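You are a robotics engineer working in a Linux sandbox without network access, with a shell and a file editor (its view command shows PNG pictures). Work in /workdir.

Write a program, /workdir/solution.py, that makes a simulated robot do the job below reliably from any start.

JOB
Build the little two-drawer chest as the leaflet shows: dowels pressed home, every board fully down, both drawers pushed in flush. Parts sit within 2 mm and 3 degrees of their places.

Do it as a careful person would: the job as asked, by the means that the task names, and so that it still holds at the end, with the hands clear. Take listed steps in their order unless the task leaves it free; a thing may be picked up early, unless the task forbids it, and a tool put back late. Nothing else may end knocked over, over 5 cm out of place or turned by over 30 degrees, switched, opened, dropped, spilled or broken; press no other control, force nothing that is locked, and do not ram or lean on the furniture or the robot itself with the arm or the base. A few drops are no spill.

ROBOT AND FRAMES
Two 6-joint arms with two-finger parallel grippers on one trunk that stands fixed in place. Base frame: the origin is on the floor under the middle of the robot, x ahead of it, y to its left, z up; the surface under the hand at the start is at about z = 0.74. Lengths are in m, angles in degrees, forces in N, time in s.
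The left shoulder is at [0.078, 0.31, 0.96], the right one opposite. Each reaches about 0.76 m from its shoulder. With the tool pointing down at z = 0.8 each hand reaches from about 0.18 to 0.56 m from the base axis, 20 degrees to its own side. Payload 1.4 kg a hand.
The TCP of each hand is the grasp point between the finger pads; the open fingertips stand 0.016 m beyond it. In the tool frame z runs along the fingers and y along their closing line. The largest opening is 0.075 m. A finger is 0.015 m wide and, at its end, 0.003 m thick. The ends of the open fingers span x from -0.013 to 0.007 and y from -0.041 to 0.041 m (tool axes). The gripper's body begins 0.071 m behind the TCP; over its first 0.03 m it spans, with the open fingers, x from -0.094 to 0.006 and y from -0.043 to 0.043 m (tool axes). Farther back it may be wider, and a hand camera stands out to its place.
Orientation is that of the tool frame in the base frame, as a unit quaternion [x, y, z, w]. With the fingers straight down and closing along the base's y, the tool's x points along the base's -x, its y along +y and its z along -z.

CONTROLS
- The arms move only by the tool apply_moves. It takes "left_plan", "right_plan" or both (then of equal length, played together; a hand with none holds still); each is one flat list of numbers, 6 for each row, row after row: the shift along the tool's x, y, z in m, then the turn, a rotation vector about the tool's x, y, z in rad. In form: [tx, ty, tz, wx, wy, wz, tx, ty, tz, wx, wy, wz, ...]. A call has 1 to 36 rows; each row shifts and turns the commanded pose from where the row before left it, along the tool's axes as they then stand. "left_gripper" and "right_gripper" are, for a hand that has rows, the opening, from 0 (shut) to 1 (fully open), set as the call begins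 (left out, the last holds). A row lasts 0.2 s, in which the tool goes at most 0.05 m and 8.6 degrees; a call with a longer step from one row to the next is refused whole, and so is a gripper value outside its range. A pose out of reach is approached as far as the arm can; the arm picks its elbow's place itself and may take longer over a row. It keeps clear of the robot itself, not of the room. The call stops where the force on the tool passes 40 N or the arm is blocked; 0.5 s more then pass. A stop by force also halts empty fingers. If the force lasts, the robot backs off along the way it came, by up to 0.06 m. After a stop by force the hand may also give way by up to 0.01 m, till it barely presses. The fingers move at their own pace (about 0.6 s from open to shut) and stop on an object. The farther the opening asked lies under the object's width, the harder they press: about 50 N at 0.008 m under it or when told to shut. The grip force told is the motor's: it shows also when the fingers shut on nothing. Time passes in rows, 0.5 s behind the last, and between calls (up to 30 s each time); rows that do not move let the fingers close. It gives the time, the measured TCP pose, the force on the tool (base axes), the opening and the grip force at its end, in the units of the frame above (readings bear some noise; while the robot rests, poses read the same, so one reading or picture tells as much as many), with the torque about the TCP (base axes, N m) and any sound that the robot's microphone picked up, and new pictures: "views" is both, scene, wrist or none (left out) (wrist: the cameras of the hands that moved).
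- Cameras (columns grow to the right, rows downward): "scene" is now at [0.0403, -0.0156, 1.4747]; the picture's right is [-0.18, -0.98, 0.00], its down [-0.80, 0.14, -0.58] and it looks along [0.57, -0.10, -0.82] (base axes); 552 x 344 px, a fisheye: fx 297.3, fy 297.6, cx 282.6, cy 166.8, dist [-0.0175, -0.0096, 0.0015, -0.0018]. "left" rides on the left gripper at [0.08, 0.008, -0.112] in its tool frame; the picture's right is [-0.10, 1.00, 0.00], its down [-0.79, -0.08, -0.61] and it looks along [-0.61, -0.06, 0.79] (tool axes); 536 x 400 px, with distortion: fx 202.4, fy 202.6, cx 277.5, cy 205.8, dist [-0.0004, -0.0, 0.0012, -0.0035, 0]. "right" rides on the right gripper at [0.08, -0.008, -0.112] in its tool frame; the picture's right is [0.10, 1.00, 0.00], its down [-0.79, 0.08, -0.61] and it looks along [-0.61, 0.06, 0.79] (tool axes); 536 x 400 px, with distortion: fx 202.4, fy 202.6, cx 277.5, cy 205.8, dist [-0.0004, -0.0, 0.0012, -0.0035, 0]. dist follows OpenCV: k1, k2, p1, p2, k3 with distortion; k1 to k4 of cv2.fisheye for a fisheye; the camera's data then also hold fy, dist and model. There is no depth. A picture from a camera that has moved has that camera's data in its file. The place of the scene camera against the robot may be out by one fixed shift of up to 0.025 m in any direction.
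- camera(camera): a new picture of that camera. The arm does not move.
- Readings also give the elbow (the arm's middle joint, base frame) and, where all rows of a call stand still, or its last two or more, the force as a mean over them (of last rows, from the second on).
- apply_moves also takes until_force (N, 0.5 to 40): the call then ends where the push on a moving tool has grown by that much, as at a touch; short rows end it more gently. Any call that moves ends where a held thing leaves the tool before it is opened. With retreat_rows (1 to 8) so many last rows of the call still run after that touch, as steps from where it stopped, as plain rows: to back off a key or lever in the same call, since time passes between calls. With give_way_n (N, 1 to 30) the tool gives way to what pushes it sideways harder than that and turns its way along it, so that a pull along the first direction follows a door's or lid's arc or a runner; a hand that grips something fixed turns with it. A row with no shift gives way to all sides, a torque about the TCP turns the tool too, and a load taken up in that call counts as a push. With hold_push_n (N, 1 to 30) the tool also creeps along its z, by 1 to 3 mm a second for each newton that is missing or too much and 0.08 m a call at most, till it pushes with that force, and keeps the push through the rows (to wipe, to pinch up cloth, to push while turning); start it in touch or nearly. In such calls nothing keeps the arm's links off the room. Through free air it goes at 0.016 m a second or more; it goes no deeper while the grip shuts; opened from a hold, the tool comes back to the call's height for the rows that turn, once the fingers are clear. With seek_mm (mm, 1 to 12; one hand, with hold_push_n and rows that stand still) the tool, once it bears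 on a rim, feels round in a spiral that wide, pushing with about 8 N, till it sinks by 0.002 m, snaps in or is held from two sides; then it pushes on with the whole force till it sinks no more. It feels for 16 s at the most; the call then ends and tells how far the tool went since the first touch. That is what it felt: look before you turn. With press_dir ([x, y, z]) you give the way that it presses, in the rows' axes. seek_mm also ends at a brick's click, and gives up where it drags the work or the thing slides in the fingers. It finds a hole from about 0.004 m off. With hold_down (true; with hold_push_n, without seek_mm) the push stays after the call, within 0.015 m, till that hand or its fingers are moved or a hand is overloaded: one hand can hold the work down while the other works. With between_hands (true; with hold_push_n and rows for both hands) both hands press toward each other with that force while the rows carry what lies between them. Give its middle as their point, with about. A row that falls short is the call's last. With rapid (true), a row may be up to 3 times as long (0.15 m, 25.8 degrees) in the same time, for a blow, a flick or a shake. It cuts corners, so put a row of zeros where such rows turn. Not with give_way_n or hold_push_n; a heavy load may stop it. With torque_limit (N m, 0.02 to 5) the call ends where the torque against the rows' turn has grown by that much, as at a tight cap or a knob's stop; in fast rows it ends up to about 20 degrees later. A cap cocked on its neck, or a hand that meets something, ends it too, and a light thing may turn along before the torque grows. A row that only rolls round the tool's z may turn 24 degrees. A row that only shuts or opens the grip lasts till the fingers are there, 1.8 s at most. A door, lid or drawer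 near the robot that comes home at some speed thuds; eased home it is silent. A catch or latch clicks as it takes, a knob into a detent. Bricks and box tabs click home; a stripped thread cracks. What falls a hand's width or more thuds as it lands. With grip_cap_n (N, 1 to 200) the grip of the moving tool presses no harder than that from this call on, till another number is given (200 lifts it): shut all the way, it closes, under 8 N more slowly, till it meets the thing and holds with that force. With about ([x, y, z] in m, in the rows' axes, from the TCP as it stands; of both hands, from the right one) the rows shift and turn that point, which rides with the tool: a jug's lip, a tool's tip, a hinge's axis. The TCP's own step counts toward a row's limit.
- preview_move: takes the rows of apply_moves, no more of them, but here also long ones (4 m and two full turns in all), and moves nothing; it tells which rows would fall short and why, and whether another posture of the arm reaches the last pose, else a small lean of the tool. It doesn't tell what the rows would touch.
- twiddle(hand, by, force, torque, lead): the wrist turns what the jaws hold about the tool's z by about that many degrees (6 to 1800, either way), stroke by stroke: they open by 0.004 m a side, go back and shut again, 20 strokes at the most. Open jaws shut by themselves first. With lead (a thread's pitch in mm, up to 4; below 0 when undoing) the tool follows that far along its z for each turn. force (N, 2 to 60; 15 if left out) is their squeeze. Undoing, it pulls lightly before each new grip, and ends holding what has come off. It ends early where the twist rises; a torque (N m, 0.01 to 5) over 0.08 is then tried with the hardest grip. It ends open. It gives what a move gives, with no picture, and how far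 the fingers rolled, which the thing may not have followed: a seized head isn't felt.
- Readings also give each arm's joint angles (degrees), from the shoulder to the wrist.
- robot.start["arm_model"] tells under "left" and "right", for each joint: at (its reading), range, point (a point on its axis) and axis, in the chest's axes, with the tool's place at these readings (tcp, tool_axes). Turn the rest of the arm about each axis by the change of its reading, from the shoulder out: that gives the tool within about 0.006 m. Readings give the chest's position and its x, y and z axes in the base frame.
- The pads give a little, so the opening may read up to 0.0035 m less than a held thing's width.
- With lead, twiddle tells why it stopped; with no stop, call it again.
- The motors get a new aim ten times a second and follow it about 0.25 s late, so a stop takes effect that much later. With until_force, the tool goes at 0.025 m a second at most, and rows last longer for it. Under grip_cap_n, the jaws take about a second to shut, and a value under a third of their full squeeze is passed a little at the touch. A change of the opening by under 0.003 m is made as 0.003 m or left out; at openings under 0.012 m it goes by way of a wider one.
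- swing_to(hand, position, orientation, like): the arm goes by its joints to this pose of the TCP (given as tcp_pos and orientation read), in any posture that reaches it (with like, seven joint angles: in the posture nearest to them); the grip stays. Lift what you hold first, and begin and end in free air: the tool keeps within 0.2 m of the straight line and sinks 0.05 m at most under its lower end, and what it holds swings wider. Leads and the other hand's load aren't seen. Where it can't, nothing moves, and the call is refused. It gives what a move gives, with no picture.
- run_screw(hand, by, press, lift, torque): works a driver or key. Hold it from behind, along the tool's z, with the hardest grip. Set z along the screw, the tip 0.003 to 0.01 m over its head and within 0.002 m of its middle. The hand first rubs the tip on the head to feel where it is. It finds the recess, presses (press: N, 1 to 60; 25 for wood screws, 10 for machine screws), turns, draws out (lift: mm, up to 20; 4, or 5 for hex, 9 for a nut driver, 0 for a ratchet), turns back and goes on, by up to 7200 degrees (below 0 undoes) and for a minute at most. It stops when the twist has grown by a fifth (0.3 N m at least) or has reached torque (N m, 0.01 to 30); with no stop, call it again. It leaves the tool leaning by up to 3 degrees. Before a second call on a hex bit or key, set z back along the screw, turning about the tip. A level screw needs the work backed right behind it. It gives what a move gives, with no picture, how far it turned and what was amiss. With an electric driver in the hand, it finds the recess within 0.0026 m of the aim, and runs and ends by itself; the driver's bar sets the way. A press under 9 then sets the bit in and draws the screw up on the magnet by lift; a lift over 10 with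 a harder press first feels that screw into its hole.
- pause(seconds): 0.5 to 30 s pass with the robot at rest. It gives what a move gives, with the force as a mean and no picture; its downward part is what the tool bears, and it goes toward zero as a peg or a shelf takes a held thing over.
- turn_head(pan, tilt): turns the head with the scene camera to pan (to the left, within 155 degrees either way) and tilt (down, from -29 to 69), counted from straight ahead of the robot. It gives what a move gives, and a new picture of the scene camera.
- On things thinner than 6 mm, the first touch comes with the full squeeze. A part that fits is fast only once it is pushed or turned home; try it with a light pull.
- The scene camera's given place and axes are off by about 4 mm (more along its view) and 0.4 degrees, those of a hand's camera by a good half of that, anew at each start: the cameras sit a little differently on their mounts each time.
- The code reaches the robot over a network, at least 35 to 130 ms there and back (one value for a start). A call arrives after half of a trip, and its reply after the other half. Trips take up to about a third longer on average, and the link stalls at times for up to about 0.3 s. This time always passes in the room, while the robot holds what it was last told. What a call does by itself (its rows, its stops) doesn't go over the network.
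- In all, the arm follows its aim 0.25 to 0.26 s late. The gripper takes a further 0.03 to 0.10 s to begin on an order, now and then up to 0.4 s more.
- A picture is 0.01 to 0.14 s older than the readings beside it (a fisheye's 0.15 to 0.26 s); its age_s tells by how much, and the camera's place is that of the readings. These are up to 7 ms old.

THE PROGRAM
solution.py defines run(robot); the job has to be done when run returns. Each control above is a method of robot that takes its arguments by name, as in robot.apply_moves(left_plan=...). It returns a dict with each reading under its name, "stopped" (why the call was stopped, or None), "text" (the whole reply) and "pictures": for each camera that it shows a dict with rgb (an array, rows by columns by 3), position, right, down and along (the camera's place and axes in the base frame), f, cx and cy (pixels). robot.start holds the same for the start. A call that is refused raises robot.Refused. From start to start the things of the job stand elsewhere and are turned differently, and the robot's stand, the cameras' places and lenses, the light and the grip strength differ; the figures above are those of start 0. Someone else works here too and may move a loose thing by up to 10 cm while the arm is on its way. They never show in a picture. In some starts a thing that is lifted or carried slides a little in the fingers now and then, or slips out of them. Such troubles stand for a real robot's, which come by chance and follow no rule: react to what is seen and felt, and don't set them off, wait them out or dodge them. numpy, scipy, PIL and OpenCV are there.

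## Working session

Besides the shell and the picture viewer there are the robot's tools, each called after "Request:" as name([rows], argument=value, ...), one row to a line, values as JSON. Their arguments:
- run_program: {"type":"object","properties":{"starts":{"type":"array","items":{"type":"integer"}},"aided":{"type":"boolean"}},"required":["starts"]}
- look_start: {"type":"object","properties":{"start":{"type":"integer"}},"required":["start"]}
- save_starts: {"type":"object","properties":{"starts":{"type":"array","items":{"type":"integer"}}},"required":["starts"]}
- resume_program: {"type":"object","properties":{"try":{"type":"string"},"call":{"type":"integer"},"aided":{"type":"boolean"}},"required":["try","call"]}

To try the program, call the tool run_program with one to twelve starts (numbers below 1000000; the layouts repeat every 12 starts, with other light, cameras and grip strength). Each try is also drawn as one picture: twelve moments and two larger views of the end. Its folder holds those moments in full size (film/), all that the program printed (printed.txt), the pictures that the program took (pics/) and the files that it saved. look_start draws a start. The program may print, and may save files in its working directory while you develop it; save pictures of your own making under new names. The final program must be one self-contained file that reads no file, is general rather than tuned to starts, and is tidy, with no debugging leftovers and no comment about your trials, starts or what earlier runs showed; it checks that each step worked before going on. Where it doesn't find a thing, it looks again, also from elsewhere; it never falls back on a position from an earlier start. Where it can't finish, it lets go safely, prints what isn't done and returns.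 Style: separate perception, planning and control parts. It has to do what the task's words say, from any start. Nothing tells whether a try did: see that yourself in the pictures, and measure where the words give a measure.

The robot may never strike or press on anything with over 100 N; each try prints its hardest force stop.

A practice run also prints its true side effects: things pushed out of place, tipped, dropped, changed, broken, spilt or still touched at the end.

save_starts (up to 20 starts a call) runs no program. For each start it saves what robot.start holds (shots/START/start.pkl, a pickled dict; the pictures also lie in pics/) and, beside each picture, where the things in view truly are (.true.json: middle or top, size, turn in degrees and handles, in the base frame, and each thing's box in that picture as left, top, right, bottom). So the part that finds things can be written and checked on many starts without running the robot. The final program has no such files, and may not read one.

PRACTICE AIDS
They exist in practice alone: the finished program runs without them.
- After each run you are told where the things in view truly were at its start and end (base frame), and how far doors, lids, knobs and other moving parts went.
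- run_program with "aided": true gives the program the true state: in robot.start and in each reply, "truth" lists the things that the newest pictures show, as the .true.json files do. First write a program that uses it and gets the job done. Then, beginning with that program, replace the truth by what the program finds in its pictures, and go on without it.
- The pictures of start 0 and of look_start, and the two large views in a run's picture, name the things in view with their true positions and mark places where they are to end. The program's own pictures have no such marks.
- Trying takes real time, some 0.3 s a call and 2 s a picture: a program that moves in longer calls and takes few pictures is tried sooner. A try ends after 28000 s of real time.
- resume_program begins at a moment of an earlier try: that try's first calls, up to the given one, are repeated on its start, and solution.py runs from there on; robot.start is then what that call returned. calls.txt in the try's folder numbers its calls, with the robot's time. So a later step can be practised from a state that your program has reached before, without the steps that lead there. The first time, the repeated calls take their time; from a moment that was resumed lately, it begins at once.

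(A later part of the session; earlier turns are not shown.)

```bash
cd /workdir; cat src/k_board.py src/l_dowels.py
```

```text
# ======================================================================================
# The job: handling parts, and bringing the work within reach
# ======================================================================================

IN_HAND = spread(1.2, 0.3, 1.2, 0.5, 2, 0.4)


class Bench:
    """Takes hold of parts and moves them about."""

    def __init__(self, survey):
        self.survey, self.rig, self.world, self.cal, self.plan = survey, survey.rig, survey.world, survey.cal, survey.plan

    def line_up(self, hand, aim, gap, point=TIP_MIDDLE, way=UP, within=0.0008, turn=DEG, tries=4):
        """Brings a hand, under the cameras' eyes, to a gap short of the pose that the aim gives by the latest pictures."""
        for _ in range(3):
            self.rig.settle(hand, shifted(aim(), gap * way), point, within, tries, way, turn)
            self.rig.look(hand)
            if self.world.chest.lost:
                raise Trouble('the chest is not where it was')
            if self.rig.is_at(hand, shifted(aim(), gap * way), point, 1.5 * within, way, 1.5 * turn):
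                break

    def grip(self, hand, *widths):
        """Shuts the fingers, and checks that they have stopped on something of one of these widths."""
        width = self.rig.set_fingers(hand, 0)
        if not any(max(wanted - 0.004, 0.001) < width < wanted + 0.0025 for wanted in widths):
            raise Trouble(f'the {hand} fingers have missed their hold')
        return width

    def check_hold(self, part, doubt=IN_HAND):
        """Measures how a part sits in the fingers, even if it has swung round between them."""
        part.doubt(doubt, self.rig.tool(part.hand))
        pictures, seen = self.rig.look(part.hand)
        if self.rig.arms[part.hand].width < 0.001:
            raise Trouble(f'the {part.name} has slipped from the fingers')
        if part.lost:
            tool = self.rig.tool(part.hand)
            swung = [tool @ pose(R=rot_y(angle * DEG)) @ part.grip for angle in range(-60, 61, 8)]
            place = track_down(pictures[0], part, self.world.besides(part), swung, spread(4, 4, 4, 3, 3, 3))
            part.grip, part.lost = part.grip if place is None else inverse(tool) @ place, False
            self.rig.carry()
        return part in seen

    def take(self, part, choice, errand=None):
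        """Grips a wall of a part from above and lifts the part clear."""
        hand = choice.hand
        self.rig.go(hand, raised(part.pose @ choice.tool, 0.05), choice.opening)
        part.stir(0.7)
        if part not in self.rig.look(hand)[1]:
            part.lost = True
            raise Trouble(f'the {part.name} is not where it was')
        self.line_up(hand, lambda: part.pose @ choice.tool, 0.028, within=0.0012)
        self.rig.glide(hand, part.pose @ choice.tool)
        self.rig.settle(hand, part.pose @ choice.tool, within=0.0015, tries=2)
        self.rig.look(hand)
        self.pinch(part, choice)
        part.taken_from, part.errand, part.base = part.pose, errand, None
        self.lift(part)
        self.check_hold(part)

    def lift(self, part):
        """Raises a held part until it is out of whatever guides it."""
        for _ in range(3):
            self.rig.rise(part.hand, 0.03)
            if Solids(self.plan.things()).distance(apply(part.pose, part.shell())).min() > 0.002:
                break

    def pinch(self, part, choice):
        """Shuts the fingers on a wall, which draws it in line with them."""
        self.grip(choice.hand, choice.width)
        off = step_between(choice.tool, inverse(part.pose) @ self.rig.tool(choice.hand))
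        part.hand, part.grip = choice.hand, inverse(choice.tool @ step_pose(off * [1, 0, 1, 0, 1, 0]))

    def pass_on(self, part, choice):
        """Has the other hand take a held wall from above."""
        giver, taker = part.hand, choice.hand
        self.bring(part, self.plan.rendezvous(part, choice))
        self.rig.travel(taker, raised(part.pose @ choice.tool, 0.05), choice.opening + 0.006)
        for gap in (0.028, 0.028, 0):
            self.rig.look(*HANDS)
            self.rig.settle(taker, raised(part.pose @ choice.tool, gap), within=0.0015, tries=3)
        self.pinch(part, choice)
        self.rig.set_fingers(giver, choice.opening + 0.006)
        self.rig.rise(giver, 0.04)
        self.rig.park(giver)
        self.check_hold(part)

    def hover(self, part, base, place, point=(0, 0, 0), way=UP, within=0.0008, turn=0.4 * DEG, tries=7):
        """Lines up a point of a held part with a place in the frame of a base."""
        self.line_up(part.hand, lambda: base.pose @ place @ inverse(part.grip), 0, apply(part.grip, point), way, within, turn, tries)

    def bring(self, part, place):
        self.rig.go(part.hand, place @ inverse(part.grip))
        self.check_hold(part)

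    def set_down(self, part, place):
        hand = part.hand
        self.bring(part, raised(place, 0.025))
        self.hover(part, self.world.board, raised(place, 0.006), within=0.002, turn=DEG, tries=4)
        self.rig.glide(hand, raised(place, -0.0015) @ inverse(part.grip), 0.003)
        self.rig.release(hand, self.rig.arms[hand].width + 0.012)
        part.rest(place[2, 3])
        self.rig.rise(hand, 0.04)
        self.rig.look(hand)

    def deliver(self, part):
        """Sets a part down at the end of its errand; should that fail, its errand is to go back."""
        place, part.errand = part.errand, part.taken_from
        self.set_down(part, place)

    def fetch(self, part, last_grips, goals, grips=None, stages=()):
        """Takes up a part so that it can go through its goals, and sets it down for a new grip where that is needed."""
        for _ in range(4):
            choice, stage = self.plan.transfer(part, last_grips, goals, grips or last_grips, stages)
            if not choice:
                break
            self.take(part, choice, stage)
            if stage is None:
                return
            self.deliver(part)
        raise Trouble(f'no hand can bring the {part.name} to its place')

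    def push_down(self, point, force):
        """Presses on a point with the shut fingers."""
        choice = self.plan.either(touches(point + 0.008 * UP, -UP), [np.eye(4)])
        if not choice:
            raise Trouble('no hand can press there')
        self.rig.go(choice.hand, raised(choice.tool, 0.015), 0.0)
        self.line_up(choice.hand, lambda: choice.tool, -0.003, within=0.0015)
        self.rig.press(choice.hand, force, rows=20)
        self.rig.relax(choice.hand)
        self.rig.rise(choice.hand, 0.035)

    def take_handle(self, hand, moved):
        for _ in range(3):
            choice = self.plan.handle(hand, moved)
            if not choice:
                raise Trouble(f'the {hand} hand finds no hold on the work board')
            self.rig.go(hand, raised(choice.tool, 0.05 if hand == 'right' else 0.075), choice.opening)
            self.survey.update_dowels(self.rig.look(hand)[0][0])
            if Space(self.plan.things()).leeway(choice.tool, choice.opening) > 0.002:
                break
        self.rig.settle(hand, raised(choice.tool, 0.05 if hand == 'right' else 0.075), within=0.002)
        self.line_up(hand, lambda: choice.tool, 0.014, within=0.0012)
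        self.rig.glide(hand, choice.tool)
        self.grip(hand, choice.width)
        return choice.opening

    def slide_board(self, goal):
        """Slides the work board with both hands to a pose in the base frame."""
        start = self.cal.board()
        moved = inverse(start) @ goal
        openings = {hand: self.take_handle(hand, moved) for hand in HANDS}
        first = {hand: self.rig.tool(hand) for hand in HANDS}
        way = unit(moved[:3, 3])
        forces = {hand: 6 * way + 4 * UP for hand in HANDS}
        try:
            for _ in range(20):
                left_over = max((apply(moved, first[hand][:3, 3]) - self.rig.tool(hand)[:3, 3]) @ way for hand in HANDS)
                if left_over < 0.005:
                    break
                ends = {hand: shifted(moved @ first[hand], -max(left_over - 0.02, 0) * way) for hand in HANDS}
                self.rig.follow({hand: self.rig.course(hand, raised(end, (self.rig.tool(hand) - end)[2, 3]), forces[hand])
                                 for hand, end in ends.items()}, 0.006)
                # Pushing along the table also drives the soft arms up or down; they are kept lifting a little.
                forces = {hand: 0.7 * np.clip(self.rig.arms[hand].force[2] + 3, -15, 15) * UP for hand in HANDS}
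        finally:
            self.rig.relax(*HANDS)
            before, after = (np.array([tools[hand][:3, 3] * [1, 1, 0] for hand in HANDS])
                             for tools in (first, {hand: self.rig.tool(hand) for hand in HANDS}))
            R = rot_z(np.diff([np.arctan2(*(ends[0] - ends[1])[1::-1]) for ends in (before, after)])[0])
            self.survey.shift_board(start @ pose(after.mean(axis=0) - R @ before.mean(axis=0), R), 4 * MM, 0.7 * DEG)
            self.world.dowels = []
            for hand in HANDS:
                self.rig.set_fingers(hand, openings[hand])
            for hand in HANDS:
                self.rig.rise(hand, 0.09, 0.012)
            for hand in HANDS:
                self.rig.look(hand)


# ======================================================================================
# The job: the dowels
# ======================================================================================

DEEP, SHALLOW = 0.0155, 0.0105
DOWEL_SINKS = 0.011
DOWEL_IN_HAND = spread(1.5, 0.3, 1.5, 1.5, 5, 1.5)


class Dowelling:
    """Picks up the dowels, stands them up by passing them from hand to hand, and presses them into the plinth."""

    def __init__(self, bench):
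        self.bench, self.survey, self.rig, self.world, self.plan = bench, bench.survey, bench.rig, bench.world, bench.plan
        self.empty = list(HOLES)
        self.misses = []

    def mouth(self, hole):
        return apply(self.world.chest.pose, np.array([*hole, PLINTH_TOP]) * MM)

    def ease_at(self, hand, hole):
        """How easily a hand presses a dowel into a hole, and how far it leans for that."""
        options = [(standing_grips(self.mouth(hole) + [0, 0, 0.022], DEEP, [lean]), lean) for lean in (12, 18, 24)]
        return max((self.plan.ease(hand, grips.tools).max() - (lean - 12) / 5, lean * DEG) for grips, lean in options)

    def holes_of(self, hand):
        """The empty holes that a hand serves about as well as the other one; those it serves far better come first."""
        lead = {hole: max(self.ease_at(hand, hole)[0], -20) - max(self.ease_at(other(hand), hole)[0], -20) for hole in self.empty}
        return sorted((hole for hole in self.empty if lead[hole] > -1), key=lambda hole: -lead[hole])

    def advance(self):
        """Does the next thing toward one more dowel in the plinth."""
        dowel = next((dowel for dowel in self.world.dowels if dowel.hand), None)
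        if dowel is None:
            return self.take_next()
        holes, overlap = self.holes_of(dowel.hand), self.overlap(dowel)
        upright = dowel.grip[2, 2] > 0.8 and 0.0115 < overlap < 0.019
        for hole in holes if upright else ():
            choice = self.way_to_insert(dowel, hole)
            if choice.score > -7:
                return self.insert(dowel, hole, choice)
        if abs(dowel.grip[1, 2]) > 0.5 or overlap > 0.016 or not self.hand_over(dowel):
            self.lay_out(dowel)
        return None

    @staticmethod
    def overlap(dowel):
        """How much of a held dowel's length is not clear of the fingers, counted from its held end."""
        along = np.arange(-0.015, 0.0151, 0.0005)
        points = apply(dowel.grip, along[:, None] * UP) * [1, 0, 1]
        between = Solids([make_hand('', 0, np.eye(4))]).distance(points) < 0.0002
        return along[between].max(initial=-0.015) + 0.015

    def way_to_take(self, hand, dowel, squeeze, ignore=()):
        if stands(dowel):
            grips = standing_grips(dowel.pose[:3, 3], *((DEEP, (12, 20, 28)) if self.holes_of(hand) else (SHALLOW, (36, 28))))
        elif squeeze:
            return self.plan.squeeze(hand, dowel, ignore)
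        else:
            grips = free_end_grips(dowel.pose)
        return self.plan.choose(hand, grips, [np.eye(4)], [dowel, *ignore])

    def choose_dowel(self, ignore=()):
        """The worth of the loose dowel that is best taken next, the dowel, the way to take it, and whether that is a mere squeeze."""
        serves = {hand: bool(self.holes_of(hand)) for hand in HANDS}
        best = (-np.inf, None, Choice(), False)
        for squeeze in (False, True):
            for dowel, hand in itertools.product(self.world.loose_dowels(), HANDS):
                if squeeze and (best[0] > -3.5 or stands(dowel)):
                    continue
                choice = self.way_to_take(hand, dowel, squeeze, ignore)
                direct = serves[hand] if stands(dowel) else serves[other(hand)]
                worth = choice.score - 2.5 * squeeze - 1.5 * (not direct and not squeeze) + 2 * stands(dowel) - 2 * self.missed(dowel)
                best = max(best, (worth, dowel, choice, squeeze), key=lambda option: option[0])
        return best

    def missed(self, dowel):
        return sum(np.linalg.norm(dowel.pose[:3, 3] - miss) < 0.007 for miss in self.misses)

    def take_next(self):
        """Takes the handiest loose dowel; if none is handy, looks for more or nudges one."""
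        if not self.world.loose_dowels():
            self.survey.find_dowels(len(self.empty))
        worth, dowel, choice, squeeze = self.choose_dowel()
        if worth < -6 and len(self.world.loose_dowels()) < len(self.empty):
            self.survey.find_dowels(len(self.empty), views=5)
            worth, dowel, choice, squeeze = self.choose_dowel()
        if worth < -6 and self.clear_way(worth):
            return None
        if worth < -6:
            pushes = [(self.plan.nudge(hand, loose), loose) for loose in self.world.loose_dowels() for hand in HANDS if not stands(loose)]
            push, loose = max(pushes, key=lambda pair: pair[0].score - 2 * self.missed(pair[1]), default=(Choice(), None))
            if push and push.score - 2 * self.missed(loose) > worth - 1:
                return self.nudge(loose, push)
        if not choice:
            self.world.dowels = []
            raise Trouble('no loose dowel can be taken')
        return self.pick(dowel, choice, squeeze)

    def clear_way(self, worth):
        """Moves a drawer or the top aside if that makes a dowel much easier to take, and tells if it did."""
        for part in [*self.world.drawers, self.world.top]:
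            if Solids([part]).distance(np.array([dowel.pose[:3, 3] for dowel in self.world.loose_dowels()] + [9 * UP]), 0.1).min() < 0.07:
                better, dowel, free, squeeze = self.choose_dowel([part])
                spare = better - max(worth + 2, -7)
                for place, choice in self.plan.asides(part, dowel.pose[:3, 3]) if spare > 0 else ():
                    here, part.pose = part.pose, place
                    loss, part.pose = free.score - self.way_to_take(free.hand, dowel, squeeze).score, here
                    if loss < min(spare, 1) + 0.5:
                        self.bench.take(part, choice, place)
                        self.bench.deliver(part)
                        return True
        return False

    def approach(self, dowel, choice, replan):
        """Brings a hand over a dowel and looks; tells the choice as it stands then, or None if the dowel is gone."""
        planned = dowel.pose
        self.misses.append(planned[:3, 3])
        self.rig.go(choice.hand, raised(choice.tool, 0.04), choice.opening)
        dowel.stir(0 if stands(dowel) else 0.6)
        known = list(self.world.dowels)
        self.survey.update_dowels(self.rig.look(choice.hand)[0][0], np.repeat(planned[:2, 3], 2) + [-0.07, 0.07, -0.07, 0.07])
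        if dowel not in self.world.dowels or self.world.lost():
            return None
        if self.world.dowels != known or np.linalg.norm(step_between(planned, dowel.pose)[:5] * [1, 1, 1, 0.015, 0.015]) > 0.002:
            choice = replan()
            if choice.score < -9:
                return None
            self.rig.go(choice.hand, raised(choice.tool, 0.04), choice.opening)
        return choice

    def nudge(self, dowel, push):
        push = self.approach(dowel, push, lambda: self.plan.nudge(push.hand, dowel))
        if push:
            self.bench.line_up(push.hand, lambda: push.tool, 0.012, within=0.0012)
            self.rig.glide(push.hand, raised(push.tool, -0.0015), 0.004)
            self.rig.glide(push.hand, raised(push.end, -0.0015), 0.003)
            self.world.dowels.remove(dowel)
            self.rig.rise(push.hand, 0.035)
            self.survey.find_dowels(len(self.world.loose_dowels()) + 1, (dowel.pose + push.end - push.tool)[:3, 3], 4)

    def pick(self, dowel, choice, squeeze):
        hand = choice.hand
        choice = self.approach(dowel, choice, lambda: self.way_to_take(hand, dowel, squeeze))
        if not choice:
            return
        planned = dowel.pose

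        def aim():
            return shifted(choice.tool, (dowel.pose - planned)[:3, 3] * [1, 1, stands(dowel)])

        self.bench.line_up(hand, aim, 0.019 if stands(dowel) else 0.011)
        self.rig.glide(hand, raised(aim(), 0 if stands(dowel) else -0.0015), 0.005)
        self.world.dowels.remove(dowel)
        self.clamp(hand, dowel)
        self.world.dowels.append(dowel)
        hole = next((hole for hole in self.empty if np.linalg.norm(self.mouth(hole)[:2] - planned[:2, 3]) < 0.004), None)
        if hole and stands(dowel):
            self.drive(dowel, hole)
        else:
            self.rig.rise(hand, 0.04)
            self.check_hold(dowel)

    def clamp(self, hand, dowel):
        width, tool = self.bench.grip(hand, 0.008, 0.03), self.rig.tool(hand)
        if width < 0.0053:
            raise Trouble(f'the {hand} fingers hold something thinner than a dowel')
        grip = inverse(tool) @ dowel.pose
        if abs(grip[1, 2]) > 0.5:
            grip[:3, 2] = np.cross([0, 1, 0], tool[2, :3])
        dowel.hand, dowel.grip = hand, clamped(grip, width > 0.02)
        dowel.pose = tool @ dowel.grip

    def check_hold(self, dowel):
        return self.bench.check_hold(dowel, DOWEL_IN_HAND)

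    def lay_out(self, dowel):
        """Lays a held dowel on the loose top, where there is room to take it by one end."""
        hand = dowel.hand
        picker = other(hand) if not self.holes_of(other(hand)) else hand
        axis = dowel.pose[:3, 2]
        level = rot_about(np.cross(axis, unit(axis * [1, 1, 0]))) @ dowel.pose[:3, :3]
        places = [self.world.top.pose @ pose((x, y, 0.019), rot_z(turn) @ level) for x in (-0.03, -0.01, 0.01)
                  for y in np.arange(-0.09, 0.1, 0.03) for turn in np.arange(0, 360, 15) * DEG]
        places = [place for place in places if place[0, 3] > RAILS[0] * MM]
        tools = np.array(places) @ inverse(dowel.grip)
        tools[:, 2, 3] += np.maximum(places[0][2, 3] - 0.004 - apply(tools, TIP_CORNERS)[..., 2].min(axis=1), 0)
        opening = self.rig.arms[hand].width + 0.01
        scores = self.plan.ease(hand, tools) + safety(Space(self.plan.things()).leeway(raised(tools, 0.005), opening) - 0.003)
        picks, space = np.array([free_end_grips(place).tools for place in places]), Space(self.plan.things())
        scores = scores[:, None] + self.plan.ease(picker, picks)
        hopeful = scores > scores.max() - 5
        # The dowel may come to rest a little off its place.
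        scores[hopeful] += safety(space.leeway(picks[hopeful], 0.018) - 0.005)
        scores = np.where(hopeful, scores, -np.inf).max(axis=1)
        i = scores.argmax()
        if scores[i] < -14:
            raise Trouble('there is no room to lay the dowel down')
        self.rig.go(hand, raised(tools[i], 0.03))
        self.rig.look(hand)
        self.rig.settle(hand, raised(tools[i], 0.008), within=0.002)
        self.rig.glide(hand, raised(tools[i], -0.001), 0.004)
        self.rig.release(hand, opening)
        dowel.pose = pose([*dowel.pose[:2, 3], places[i][2, 3]], places[i][:3, :3])
        dowel.doubt(spread(3, 3, 0.4, 1, 1, 8))
        self.rig.rise(hand, 0.035)
        self.rig.look(hand)

    def hand_over(self, dowel):
        giver, taker = dowel.hand, other(dowel.hand)
        holes = self.holes_of(taker)
        leans, overlap = ([self.ease_at(taker, holes[0])[1]], DEEP) if holes else ([50 * DEG, 75 * DEG], SHALLOW)
        meeting = self.plan.meeting(dowel, leans, overlap)
        if meeting is None:
            return False
        giving, taking, lean = meeting
        self.rig.go(giver, giving)
        self.check_hold(dowel)
        self.rig.travel(taker, shifted(taking, 0.05 * dowel.pose[:3, 2]), 0.02)
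        wanted = axial_grip(lean, min(overlap, 0.028 - self.overlap(dowel)))

        def aim():
            options = spun(dowel.pose @ FLIP, 360) @ inverse(wanted)
            return options[np.argmax(np.sum(options[:, :3, :3] * taking[:3, :3], axis=(1, 2)))]

        for gap in (0.032, overlap + 0.004, overlap + 0.004):
            self.rig.look(*HANDS)
            self.rig.settle(taker, shifted(aim(), gap * dowel.pose[:3, 2]), way=dowel.pose[:3, 2])
        self.rig.glide(taker, aim(), 0.005)
        self.rig.settle(taker, aim(), within=0.0012, tries=2, way=np.zeros(3))
        self.rig.look(*HANDS)
        self.clamp(taker, dowel)
        dowel.doubt(DOWEL_IN_HAND / 2, self.rig.tool(taker))
        self.rig.set_fingers(giver, 0.02)
        self.rig.glide(giver, shifted(self.rig.tool(giver), 0.04 * unit(0.5 * dowel.pose[:3, 2] - self.rig.tool(giver)[:3, 2])))
        self.rig.look(*HANDS)
        self.rig.park(giver)
        self.check_hold(dowel)
        return True

    def way_to_insert(self, dowel, hole):
        grips = Grips(0.01, [(tool, 0) for tool in spun(pose(self.mouth(hole) + DOWEL_END) @ FLIP, 48) @ inverse(dowel.grip)])
        grips.merits = -np.abs(self.plan.cal.joints(dowel.hand, grips.tools)[:, 4]) * 6
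        return self.plan.choose(dowel.hand, grips, [np.eye(4)])

    def insert(self, dowel, hole, choice):
        hand = dowel.hand
        self.rig.go(hand, raised(choice.tool, 0.025))
        self.check_hold(dowel)
        foot = apply(dowel.grip, DOWEL_END)
        self.bench.line_up(hand, lambda: plumb(choice.tool, dowel.grip, self.mouth(hole)), 0.004, foot, tries=6)
        snapped = self.rig.press(hand, 22, seek_mm=6)
        if not snapped:
            self.rig.relax(hand)
            self.check_hold(dowel)
            off = apply(dowel.pose, DOWEL_END) - self.mouth(hole)
            if off[2] > -0.003 or np.linalg.norm(off[:2]) > 0.007:
                self.rig.rise(hand, 0.012 - off[2])
                raise Trouble('the dowel has not found its hole')
        self.drive(dowel, hole, snapped)

    def drive(self, dowel, hole, snapped=False):
        """Presses a dowel that is in its hole home, lets go, and measures how far it stands out."""
        hand, chest = dowel.hand, self.world.chest
        home = pose(np.array([*hole, PLINTH_TOP]) * MM + DOWEL_END - DOWEL_SINKS * UP)
        snapped = snapped or self.rig.press(hand, 28, rows=15)
        self.rig.relax(hand)
        self.rig.release(hand, 0.02)
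        dowel.pose = chest.pose @ raised(home, 0 if snapped else 0.002)
        dowel.doubt(spread(1, 1, 0.5 if snapped else 3, 0.5, 0.5, 0.5))
        self.rig.rise(hand, 0.035)
        seen = dowel in self.rig.look(hand)[1]
        if not seen and not snapped:
            self.world.dowels.remove(dowel)
            self.survey.find_dowels(len(self.world.loose_dowels()) + 1, self.mouth(hole), 3)
        elif dowel.pose[2, 3] < home[2, 3] + (0.002 if snapped else 0.001):
            self.empty.remove(hole)
            self.world.dowels.remove(dowel)
            chest.join(dowel, home)
```

```bash
cd /workdir; cat src/m_carcass.py src/n_drawers.py src/z_job.py src/zz_run.py
```

```text
# ======================================================================================
# The job: partition, sides, back and top
# ======================================================================================

# Places on the chest are given in its frame.
BACK_PLACES = [pose((0.057, 0, PLINTH_TOP * MM), rot_z(turn * DEG)) for turn in (-90, 90)]
TOP_PLACE = pose((0, 0, (PLINTH_TOP + 75) * MM))
BACK_FEET = np.array([[-0.1245, 0, 0], [0.1245, 0, 0]])
SEATED = spread(0.5, 0.5, 2, 0.6, 1, 0.25)
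FAR_SIDE = {'left': -1, 'right': 1}
# Where each board can be pressed down, in its own frame.
UPRIGHT_SPOTS = [(x, 0, 0.075) for x in (-0.02, 0.008)]
BACK_SPOTS = [(x, 0, 0.073) for x in (-0.07, 0.07)]
TOP_SPOTS = [(-0.006, y, 0.015) for y in (-0.11, 0, 0.11)]


def slanted(place, hand, slide=-8.5, far=(5, 4), near=(7, 17)):
    """A pose of the back at the top of the grooves; unless told otherwise, the one from which a hand feeds it in.

    In millimetres: how far it has slid toward the end that is far from the hand, and how far
    the foot of each end is behind its groove and above the sides.
    """
    side = FAR_SIDE[hand]
    (x, z), (twist, tip) = np.add(far, near) / 2, side * np.subtract(far, near) / 249
    return pose(place[:3, 3] + np.array([x, side * slide, 75 + z]) * MM, rot_z(-twist) @ rot_x(tip) @ place[:3, :3])


class Carcass:
    """Puts up the boards of the chest."""

    def __init__(self, bench):
        self.bench, self.survey, self.rig, self.world, self.plan = bench, bench.survey, bench.rig, bench.world, bench.plan
        self.chest = self.world.chest

    def stand(self, upright):
        """Stands the partition or a side on its two dowels."""
        place = pose(np.array([0, UPRIGHTS[upright.name][2], PLINTH_TOP]) * MM)
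        if not upright.hand and not upright.base:
            stages = [self.world.top.pose @ pose((-0.01, y, 0.015), rot_z(turn * DEG))
                      for y in (-0.06, -0.03, 0, 0.03, 0.06) for turn in range(-135, 136, 15)]
            self.bench.fetch(upright, UPRIGHT_GRIPS, [self.chest.pose @ place], stages=stages)
        if upright.hand:
            self.mount(upright, place, 0.019)
        self.approve(upright, place, UPRIGHT_SPOTS)

    def fit_back(self):
        """Slides the back down the grooves of the sides."""
        back = self.world.back
        if not back.hand and not back.base:
            self.take_back(back)
        if back.hand:
            self.thread(back, max(BACK_PLACES, key=lambda place: self.plan.ease(
                back.hand, self.back_way(place, back.hand) @ inverse(back.grip), 0.01).sum()))
        self.approve(back, max(BACK_PLACES, key=lambda place: place[:3, 0] @ back.pose[:3, 0]), BACK_SPOTS, 0.07)

    def back_way(self, place, hand):
        return self.chest.pose @ np.array([raised(slanted(place, hand), -0.012), place])

    def take_back(self, back):
        """Takes up the back with the hand that is to fit it, or with the other one, which passes it on."""
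        direct = best_of([self.plan.choose(hand, BACK_GRIPS, [back.pose, *self.back_way(place, hand)], [back])
                          for place in BACK_PLACES for hand in HANDS])
        first, last = self.plan.relay('left', back, BACK_GRIPS, self.back_way(BACK_PLACES[0], 'right'))
        if last and first.score / 3 + last.score - 0.5 > direct.score:
            self.bench.take(back, first)
            self.bench.pass_on(back, last)
        elif direct:
            self.bench.take(back, direct)
        else:
            raise Trouble('no hand can bring the back to its place')

    def lower(self, part, place, height, step):
        """Aims a held part at a height over its place, and tells how much higher it has stayed."""
        self.rig.glide(part.hand, self.chest.pose @ raised(place, height) @ inverse(part.grip), step)
        return part.pose[2, 3] - place[2, 3] - height

    def thread(self, back, place):
        """Feeds the held back into the grooves and lowers it; if that fails, lifts it out again."""
        hand = back.hand
        self.bench.bring(back, self.chest.pose @ raised(slanted(place, hand), 0.012))
        self.survey.watch(back, [self.chest.pose @ place])
        try:
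            self.feed_in(back, place)
            for height in (0.045, 0.025, 0.008):
                if self.lower(back, place, height, 0.004) > 0.006:
                    break
            self.rig.press(hand, 8, rows=20)
        except Trouble:
            self.rig.relax(hand)
            self.bench.lift(back)
            raise
        self.leave(back, place, 0.075)

    def feed_in(self, back, place):
        """Sweeps the back's far end along its side until it slips into the groove, then the near end over the other one."""
        hand, side = back.hand, FAR_SIDE[back.hand]
        near, far = sorted(BACK_FEET, key=lambda foot: side * apply(place, foot)[1])

        def sweep(offsets, foot, force=(0, 0, 0), step=0.003):
            self.rig.glide(hand, self.chest.pose @ slanted(place, hand, *offsets) @ inverse(back.grip), step,
                           force=self.chest.pose[:3, :3] @ force, point=apply(back.grip, foot))
            return side * apply(inverse(self.chest.pose), back.pose[:3, 3])[1]

        self.bench.hover(back, self.chest, slanted(place, hand), far, within=0.001)
        sweep((-8.5, (5, -9), (7, 4)), far)
        sweep((-3, (5, -9), (7, 4)), far, (0, side * 0.7, 0))
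        if not any(sweep((slide, (-2, -9), (7, 4)), far, (-1, 0, 0), 0.001) > -0.0022 for slide in (-2, -2, -2)):
            raise Trouble('the back has not found the first groove')
        self.rig.relax(hand)
        sweep((0.5, (0, -10), (5, 4)), near)
        sweep((1, (0, -14), (5, -1.5)), near, (0, side * 0.7, 0))
        for behind in (-3, -3, 3):
            sweep((0.5, (0, -15), (behind, -2)), near, (0.4 * behind, 0, 0), 0.001)
            sweep((0, (0, -16), (0, -5)), near)
            if apply(back.pose, near)[2] < place[2, 3] + 0.0715:
                break
        self.rig.relax(hand)
        self.lower(back, place, 0.06, 0.003)
        self.chest.stir(1)
        self.bench.check_hold(back)
        if apply(back.pose, BACK_FEET)[:, 2].max() > place[2, 3] + 0.07:
            raise Trouble('the back has not found its grooves')

    def cap(self):
        """Puts the top on the six pins."""
        top = self.world.top
        if not top.hand and not top.base:
            self.bench.fetch(top, TOP_GRIPS, [self.chest.pose @ raised(TOP_PLACE, height) for height in (0.012, 0)])
        if top.hand:
            self.mount(top, TOP_PLACE, 0.0097)
        self.approve(top, TOP_PLACE, TOP_SPOTS)

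    def mount(self, part, place, pegs):
        """Lowers a held board onto pegs that stand out so far, and presses it down."""
        hand = part.hand
        self.bench.bring(part, self.chest.pose @ raised(place, pegs + 0.02))
        self.survey.watch(part, [self.chest.pose @ place])
        for _ in range(3):
            self.bench.hover(part, self.chest, raised(place, pegs + 0.0025))
            if self.lower(part, place, pegs - 0.008, 0.002) < 0.0035:
                self.rig.press(hand, 12, rows=20)
                return self.leave(part, place, pegs)
            self.rig.relax(hand)
            self.rig.rise(hand, 0.008)
            self.chest.stir(0.7)
            self.bench.check_hold(part)
        raise Trouble(f'the {part.name} has not found its pegs')

    def leave(self, part, place, guided):
        """Lets go of a board that is guided over so long a way to its place, and looks at it."""
        hand = part.hand
        self.rig.relax(hand)
        self.rig.release(hand, self.rig.arms[hand].width + 0.012)
        part.base, part.pose = self.chest, self.chest.pose @ raised(place, np.clip(part.pose[2, 3] - place[2, 3], 0, guided))
        part.doubt(SEATED)
        self.rig.rise(hand, 0.04)
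        self.rig.look(hand)

    def misfit(self, part, place):
        """Measures how far a mounted board is from being fully down; infinite if it is beside its place."""
        if not any(self.survey.inspect(part) for _ in range(3)):
            part.base, part.lost = None, True
            raise Trouble(f'the {part.name} does not show on the chest')
        corners = part.shell(1.0)
        off = apply(inverse(self.chest.pose) @ part.pose, corners) - apply(place, corners)
        return off[:, 2].max() if np.abs(off[:, :2]).max() < 0.004 else np.inf

    def approve(self, part, place, spots, guided=0.007):
        """Counts a mounted board as part of the chest once it is fully down, and presses on it where it is high.

        If that does not help, it is to be taken up again.
        """
        for attempt in range(6):
            misfit = self.misfit(part, place)
            if misfit < 0.0016:
                return self.chest.join(part, place)
            if attempt in (1, 2, 3) and misfit < guided:
                self.bench.push_down(max(apply(part.pose, spots), key=lambda spot: spot[2]), 25)
                part.pose = self.chest.pose @ place
                part.doubt(SEATED)
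        part.base = None
        raise Trouble(f'the {part.name} is not fully down')


# ======================================================================================
# The job: the drawers
# ======================================================================================

CHEST_FRONT, BAY_Y, BAY_HALF = -0.0675, 0.06375, 0.0557
DRAWER_REAR = (0.1165, 0, 0.03)
DRAWER_EDGES = np.array([[0, side * BAY_HALF, 0.045] for side in (-1, 1)])
IN_BAY = spread(3, 0.8, 0.2, 0.1, 0.1, 0.7)


def flush(bay):
    return pose((CHEST_FRONT, bay, PLINTH_TOP * MM))


class Drawers:
    """Slides the drawers into the chest and pushes them flush."""

    def __init__(self, bench):
        self.bench, self.survey, self.rig, self.world, self.plan = bench, bench.survey, bench.rig, bench.world, bench.plan
        self.chest, self.empty, self.bay = self.world.chest, [-BAY_Y, BAY_Y], None

    def way_in(self, bay):
        """A drawer's places, in the chest's frame, on its way over the rail in front and into a bay.

        It goes in askew, with one corner first, and steps aside until that meets the wall; then the other corner is clear.
        Each row has, in millimetres and degrees: the rear's depth and sidestep, the skew, the front's height and the dip.
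        """
        rail, side = (RAILS[1] * MM - self.chest.pose[0, 3] - CHEST_FRONT + DRAWER_REAR[0]) / MM, np.sign(bay)
        way = [(-11, -3, 5, 29, 2.5), (-0.5, -3, 5, 29, 2.5), (-0.5, 4.5, 5, 29, 2.5), (12, 2, 4.5, 29, 2.5), (30, 0, 0.5, 29, 2.5),
               (rail + 11, 0, 0, 28, 2.5), (rail + 19, 0, 0, 18.5, 0.5), (85, 0, 0, 17.5, 0)]
        return np.array([pose((CHEST_FRONT + depth * MM, bay + side * aside * MM, z * MM), rot_z(-side * skew * DEG))
                         @ pose((-DRAWER_REAR[0], 0, 0), rot_y(dip * DEG)) for depth, aside, skew, z, dip in way])

    def advance(self):
        """Does the next thing toward one more drawer in its bay."""
        drawers = [drawer for drawer in self.world.drawers if not drawer.home]
        drawer = next((drawer for drawer in drawers if drawer.hand or drawer.base), None)
        if drawer is None:
            self.take_next(drawers)
        elif drawer.hand:
            self.slide_in(drawer)
        else:
            self.close(drawer)

    def take_next(self, drawers):
        if not drawers:
            self.survey.relocate()
            raise Trouble('a drawer is missing')
        goals = {bay: self.chest.pose @ self.way_in(bay)[[0, -1]] for bay in self.empty}

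        def worth(pair):
            drawer, bay = pair
            direct = self.plan.either(FRONT_GRIPS, [drawer.pose, *goals[bay]], [drawer]).score
            return max(direct, self.plan.either(DRAWER_GRIPS, [drawer.pose], [drawer]).score / 3 - 5)

        drawer, self.bay = max(itertools.product(drawers, self.empty), key=worth)
        self.bench.fetch(drawer, FRONT_GRIPS, goals[self.bay], DRAWER_GRIPS, drawer_places(0.03, np.arange(-90, 91, 30) * DEG))

    def depth(self, drawer):
        return (inverse(self.chest.pose) @ drawer.pose)[0, 3]

    def lead(self, drawer, place):
        """Moves a held drawer toward a place, and tells how far it stays behind."""
        self.rig.glide(drawer.hand, self.chest.pose @ place @ inverse(drawer.grip), 0.004, point=apply(drawer.grip, DRAWER_REAR))
        return place[0, 3] - self.depth(drawer)

    def slide_in(self, drawer):
        hand, chest, way = drawer.hand, self.chest, self.way_in(self.bay)
        self.bench.bring(drawer, chest.pose @ shifted(way[0], (-0.008, 0, 0.02)))
        self.survey.watch(drawer, chest.pose @ way[[0, -1]])
        self.bench.hover(drawer, chest, way[0], DRAWER_REAR, chest.pose[:3, 0], 0.001, 0.6 * DEG)
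        try:
            for place in way[1:]:
                if not any(self.lead(drawer, place) < lag for lag in (0.003, 0.005)):
                    raise Trouble('the drawer has caught on its way in')
        except Trouble:
            self.rig.relax(hand)
            for place in [*way[:0:-1], way[0], shifted(way[0], (-0.015, 0, 0))]:
                if place[0, 3] < self.depth(drawer):
                    self.lead(drawer, place)
            chest.stir(1.5)
            raise
        self.rig.relax(hand)
        self.rig.release(hand, self.rig.arms[hand].width + 0.008)
        drawer.base, drawer.pose = chest, chest.pose @ pose((self.depth(drawer), self.bay, PLINTH_TOP * MM))
        drawer.doubt(IN_BAY)
        self.rig.rise(hand, 0.045)
        self.rig.look(hand)

    def close(self, drawer):
        """Measures how far a drawer stands out of its bay, and pushes it unless it is flush."""
        if not any(self.survey.inspect(drawer) for _ in range(3)):
            drawer.base, drawer.lost = None, True
            raise Trouble('the drawer does not show in its bay')
        proud = CHEST_FRONT - apply(inverse(self.chest.pose) @ drawer.pose, DRAWER_EDGES)[:, 0]
        if proud.mean() > 0.0009:
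            self.push(drawer, proud)
        elif proud.mean() < -0.0012:
            self.pull(drawer)
        else:
            self.empty.remove(self.bay)
            self.chest.join(drawer, flush(self.bay))

    def push(self, drawer, proud):
        """Pushes on the drawer's edge that stands out most, until the fingers meet the board beside it."""
        chest, out = self.chest, proud.max()
        places = [chest.pose @ pose((-gap, 0, 0)) for gap in (0.008, out + 0.01)]
        choices = [self.plan.either(front_touches(point), places, [drawer]) for point in apply(flush(self.bay), DRAWER_EDGES)]
        choice = choices[np.argmax([choice.score for choice in choices] + 2000 * proud)]
        if not choice:
            raise Trouble('no hand can push the drawer')
        hand, ahead = choice.hand, chest.pose[:3, 0]
        self.rig.go(hand, chest.pose @ shifted(choice.tool, (-out - 0.015, 0, 0.01)), 0.0)
        self.bench.line_up(hand, lambda: chest.pose @ choice.tool, out + 0.008, way=-ahead, within=0.0012)
        tool = chest.pose @ choice.tool
        if out > 0.008:
            self.rig.glide(hand, shifted(tool, -0.005 * ahead), 0.004)
            self.rig.settle(hand, shifted(tool, -0.004 * ahead), within=0.0012, tries=2, way=ahead)
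        self.rig.glide(hand, tool, 0.002, force=3 * ahead)
        self.rig.relax(hand)
        self.rig.glide(hand, shifted(tool, (-0.025, 0, 0.02)))
        drawer.pose = chest.pose @ flush(self.bay)
        drawer.doubt(IN_BAY)
        chest.stir(1)

    def pull(self, drawer):
        """Draws a drawer that has gone in too far out again by its knob."""
        choice = self.plan.either(KNOB_GRIPS, [drawer.pose, shifted(drawer.pose, (-0.012, 0, 0))], [drawer])
        if not choice:
            raise Trouble('no hand can pull the drawer')
        hand, back = choice.hand, -0.012 * self.chest.pose[:3, 0]
        self.rig.go(hand, raised(drawer.pose @ choice.tool, 0.035), choice.opening)
        self.bench.line_up(hand, lambda: drawer.pose @ choice.tool, 0.02, within=0.0012)
        self.rig.glide(hand, drawer.pose @ choice.tool)
        self.bench.grip(hand, choice.width)
        self.rig.glide(hand, shifted(drawer.pose @ choice.tool, back), 0.003)
        self.rig.relax(hand)
        self.rig.release(hand, choice.opening)
        drawer.pose = shifted(drawer.pose, back)
        drawer.doubt(IN_BAY)
        self.rig.rise(hand, 0.035)


# ======================================================================================
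# The job as a whole
# ======================================================================================

WORK_DISTANCE, LONGEST_PULL = 0.37, 0.17


class Job:
    def __init__(self, robot):
        self.world = World()
        self.rig = Rig(robot, self.world)
        self.survey = Survey(self.rig)
        self.bench = Bench(self.survey)
        self.dowelling, self.carcass, self.drawers = Dowelling(self.bench), Carcass(self.bench), Drawers(self.bench)
        self.origin = None

    def persist(self, step, done, setbacks=6, rounds=12):
        """Repeats a step until it is done, and sets things straight after each trouble."""
        for _ in range(rounds):
            if done():
                return
            try:
                if self.world.lost():
                    self.survey.relocate()
                for part in self.world.parts():
                    if part.hand and part.errand is not None:
                        self.bench.deliver(part)
                step()
            except Trouble:
                setbacks -= 1
                if setbacks < 0:
                    raise
                self.recover()
        if not done():
            raise Trouble('the step makes no headway')

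    def recover(self):
        """Frees the hands, the empty ones first, and finds out what has become of their loads."""
        if self.rig.onlooker:
            with contextlib.suppress(Trouble):
                self.rig.park(self.rig.onlooker)
        for hand in sorted(HANDS, key=lambda hand: bool(self.world.load(hand))):
            arm, load = self.rig.arms[hand], self.world.load(hand)
            if load and arm.width < 0.001:
                self.write_off(load)
            with contextlib.suppress(Trouble):
                self.rig.relax(hand)
                if not self.world.load(hand) and arm.gripping:
                    self.rig.set_fingers(hand, arm.width + 0.01)
                if self.rig.plan.space(hand).clearance(self.rig.tool(hand), arm.width) < 0.01:
                    self.rig.glide(hand, self.rig.plan.withdrawal(hand))

    def write_off(self, load):
        """Notes that a part has fallen from the fingers."""
        load.hand = load.errand = None
        if load in self.world.dowels:
            self.world.dowels.remove(load)
        else:
            load.rest(self.rig.plan.landing_level(load))
            load.lost = True

    def next_stop(self, goal):
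        """The pose nearest to a goal to which the hands can slide the work board with one hold; None if that is hardly a move."""
        here = self.rig.cal.board()
        distance = np.linalg.norm((goal - here)[:2, 3])
        for length in np.arange(distance, 0.014, -0.006):
            place = blend(here, goal, length / distance)
            if all(self.rig.plan.handle(hand, inverse(here) @ place).score > -4 for hand in HANDS):
                return place
        return None

    def slide_board(self, goal):
        self.persist(lambda: self.bench.slide_board(self.next_stop(goal)), lambda: self.next_stop(goal) is None, 3, 6)

    def draw_board_near(self):
        self.origin = self.rig.cal.board() if self.origin is None else self.origin
        self.slide_board(shifted(self.origin, [-min(self.origin[0, 3] - WORK_DISTANCE, LONGEST_PULL), 0, 0]))

    def set_dowels(self):
        self.persist(self.dowelling.advance, lambda: not self.dowelling.empty, 14, 90)

    def stand_uprights(self):
        for upright in self.world.uprights:
            self.persist(lambda: self.carcass.stand(upright), lambda: upright.home)

    def fit_back(self):
        self.draw_board_near()
        self.persist(self.carcass.fit_back, lambda: self.world.back.home)

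    def put_top_on(self):
        self.persist(self.carcass.cap, lambda: self.world.top.home)

    def slide_drawers_in(self):
        self.persist(self.drawers.advance, lambda: not self.drawers.empty, 8, 30)

    def put_board_back(self):
        if self.origin is not None:
            self.slide_board(self.origin)

    def leave_safely(self):
        """Puts down whatever the hands still hold."""
        for hand in HANDS:
            with contextlib.suppress(Trouble):
                load = self.world.load(hand)
                if load in self.world.dowels:
                    self.dowelling.lay_out(load)
                elif load:
                    self.bench.set_down(load, load.taken_from)


def run(robot):
    job = Job(robot)
    steps = [('finding the parts', job.survey.begin), ('drawing the work board near', job.draw_board_near),
             ('the dowels', job.set_dowels), ('the partition and the sides', job.stand_uprights), ('the back', job.fit_back),
             ('the top', job.put_top_on), ('the drawers', job.slide_drawers_in)]
    for index, (_, step) in enumerate(steps):
        try:
            step()
        except Trouble as trouble:
            print(f'Stopped: {trouble}.  Not done:', ', '.join(name for name, _ in steps[index:]))
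            job.leave_safely()
            break
    try:
        job.put_board_back()
    except Trouble as trouble:
        print(f'Stopped: {trouble}.  Not done: putting the work board back')
    with contextlib.suppress(Trouble):
        job.rig.park(*HANDS)
```

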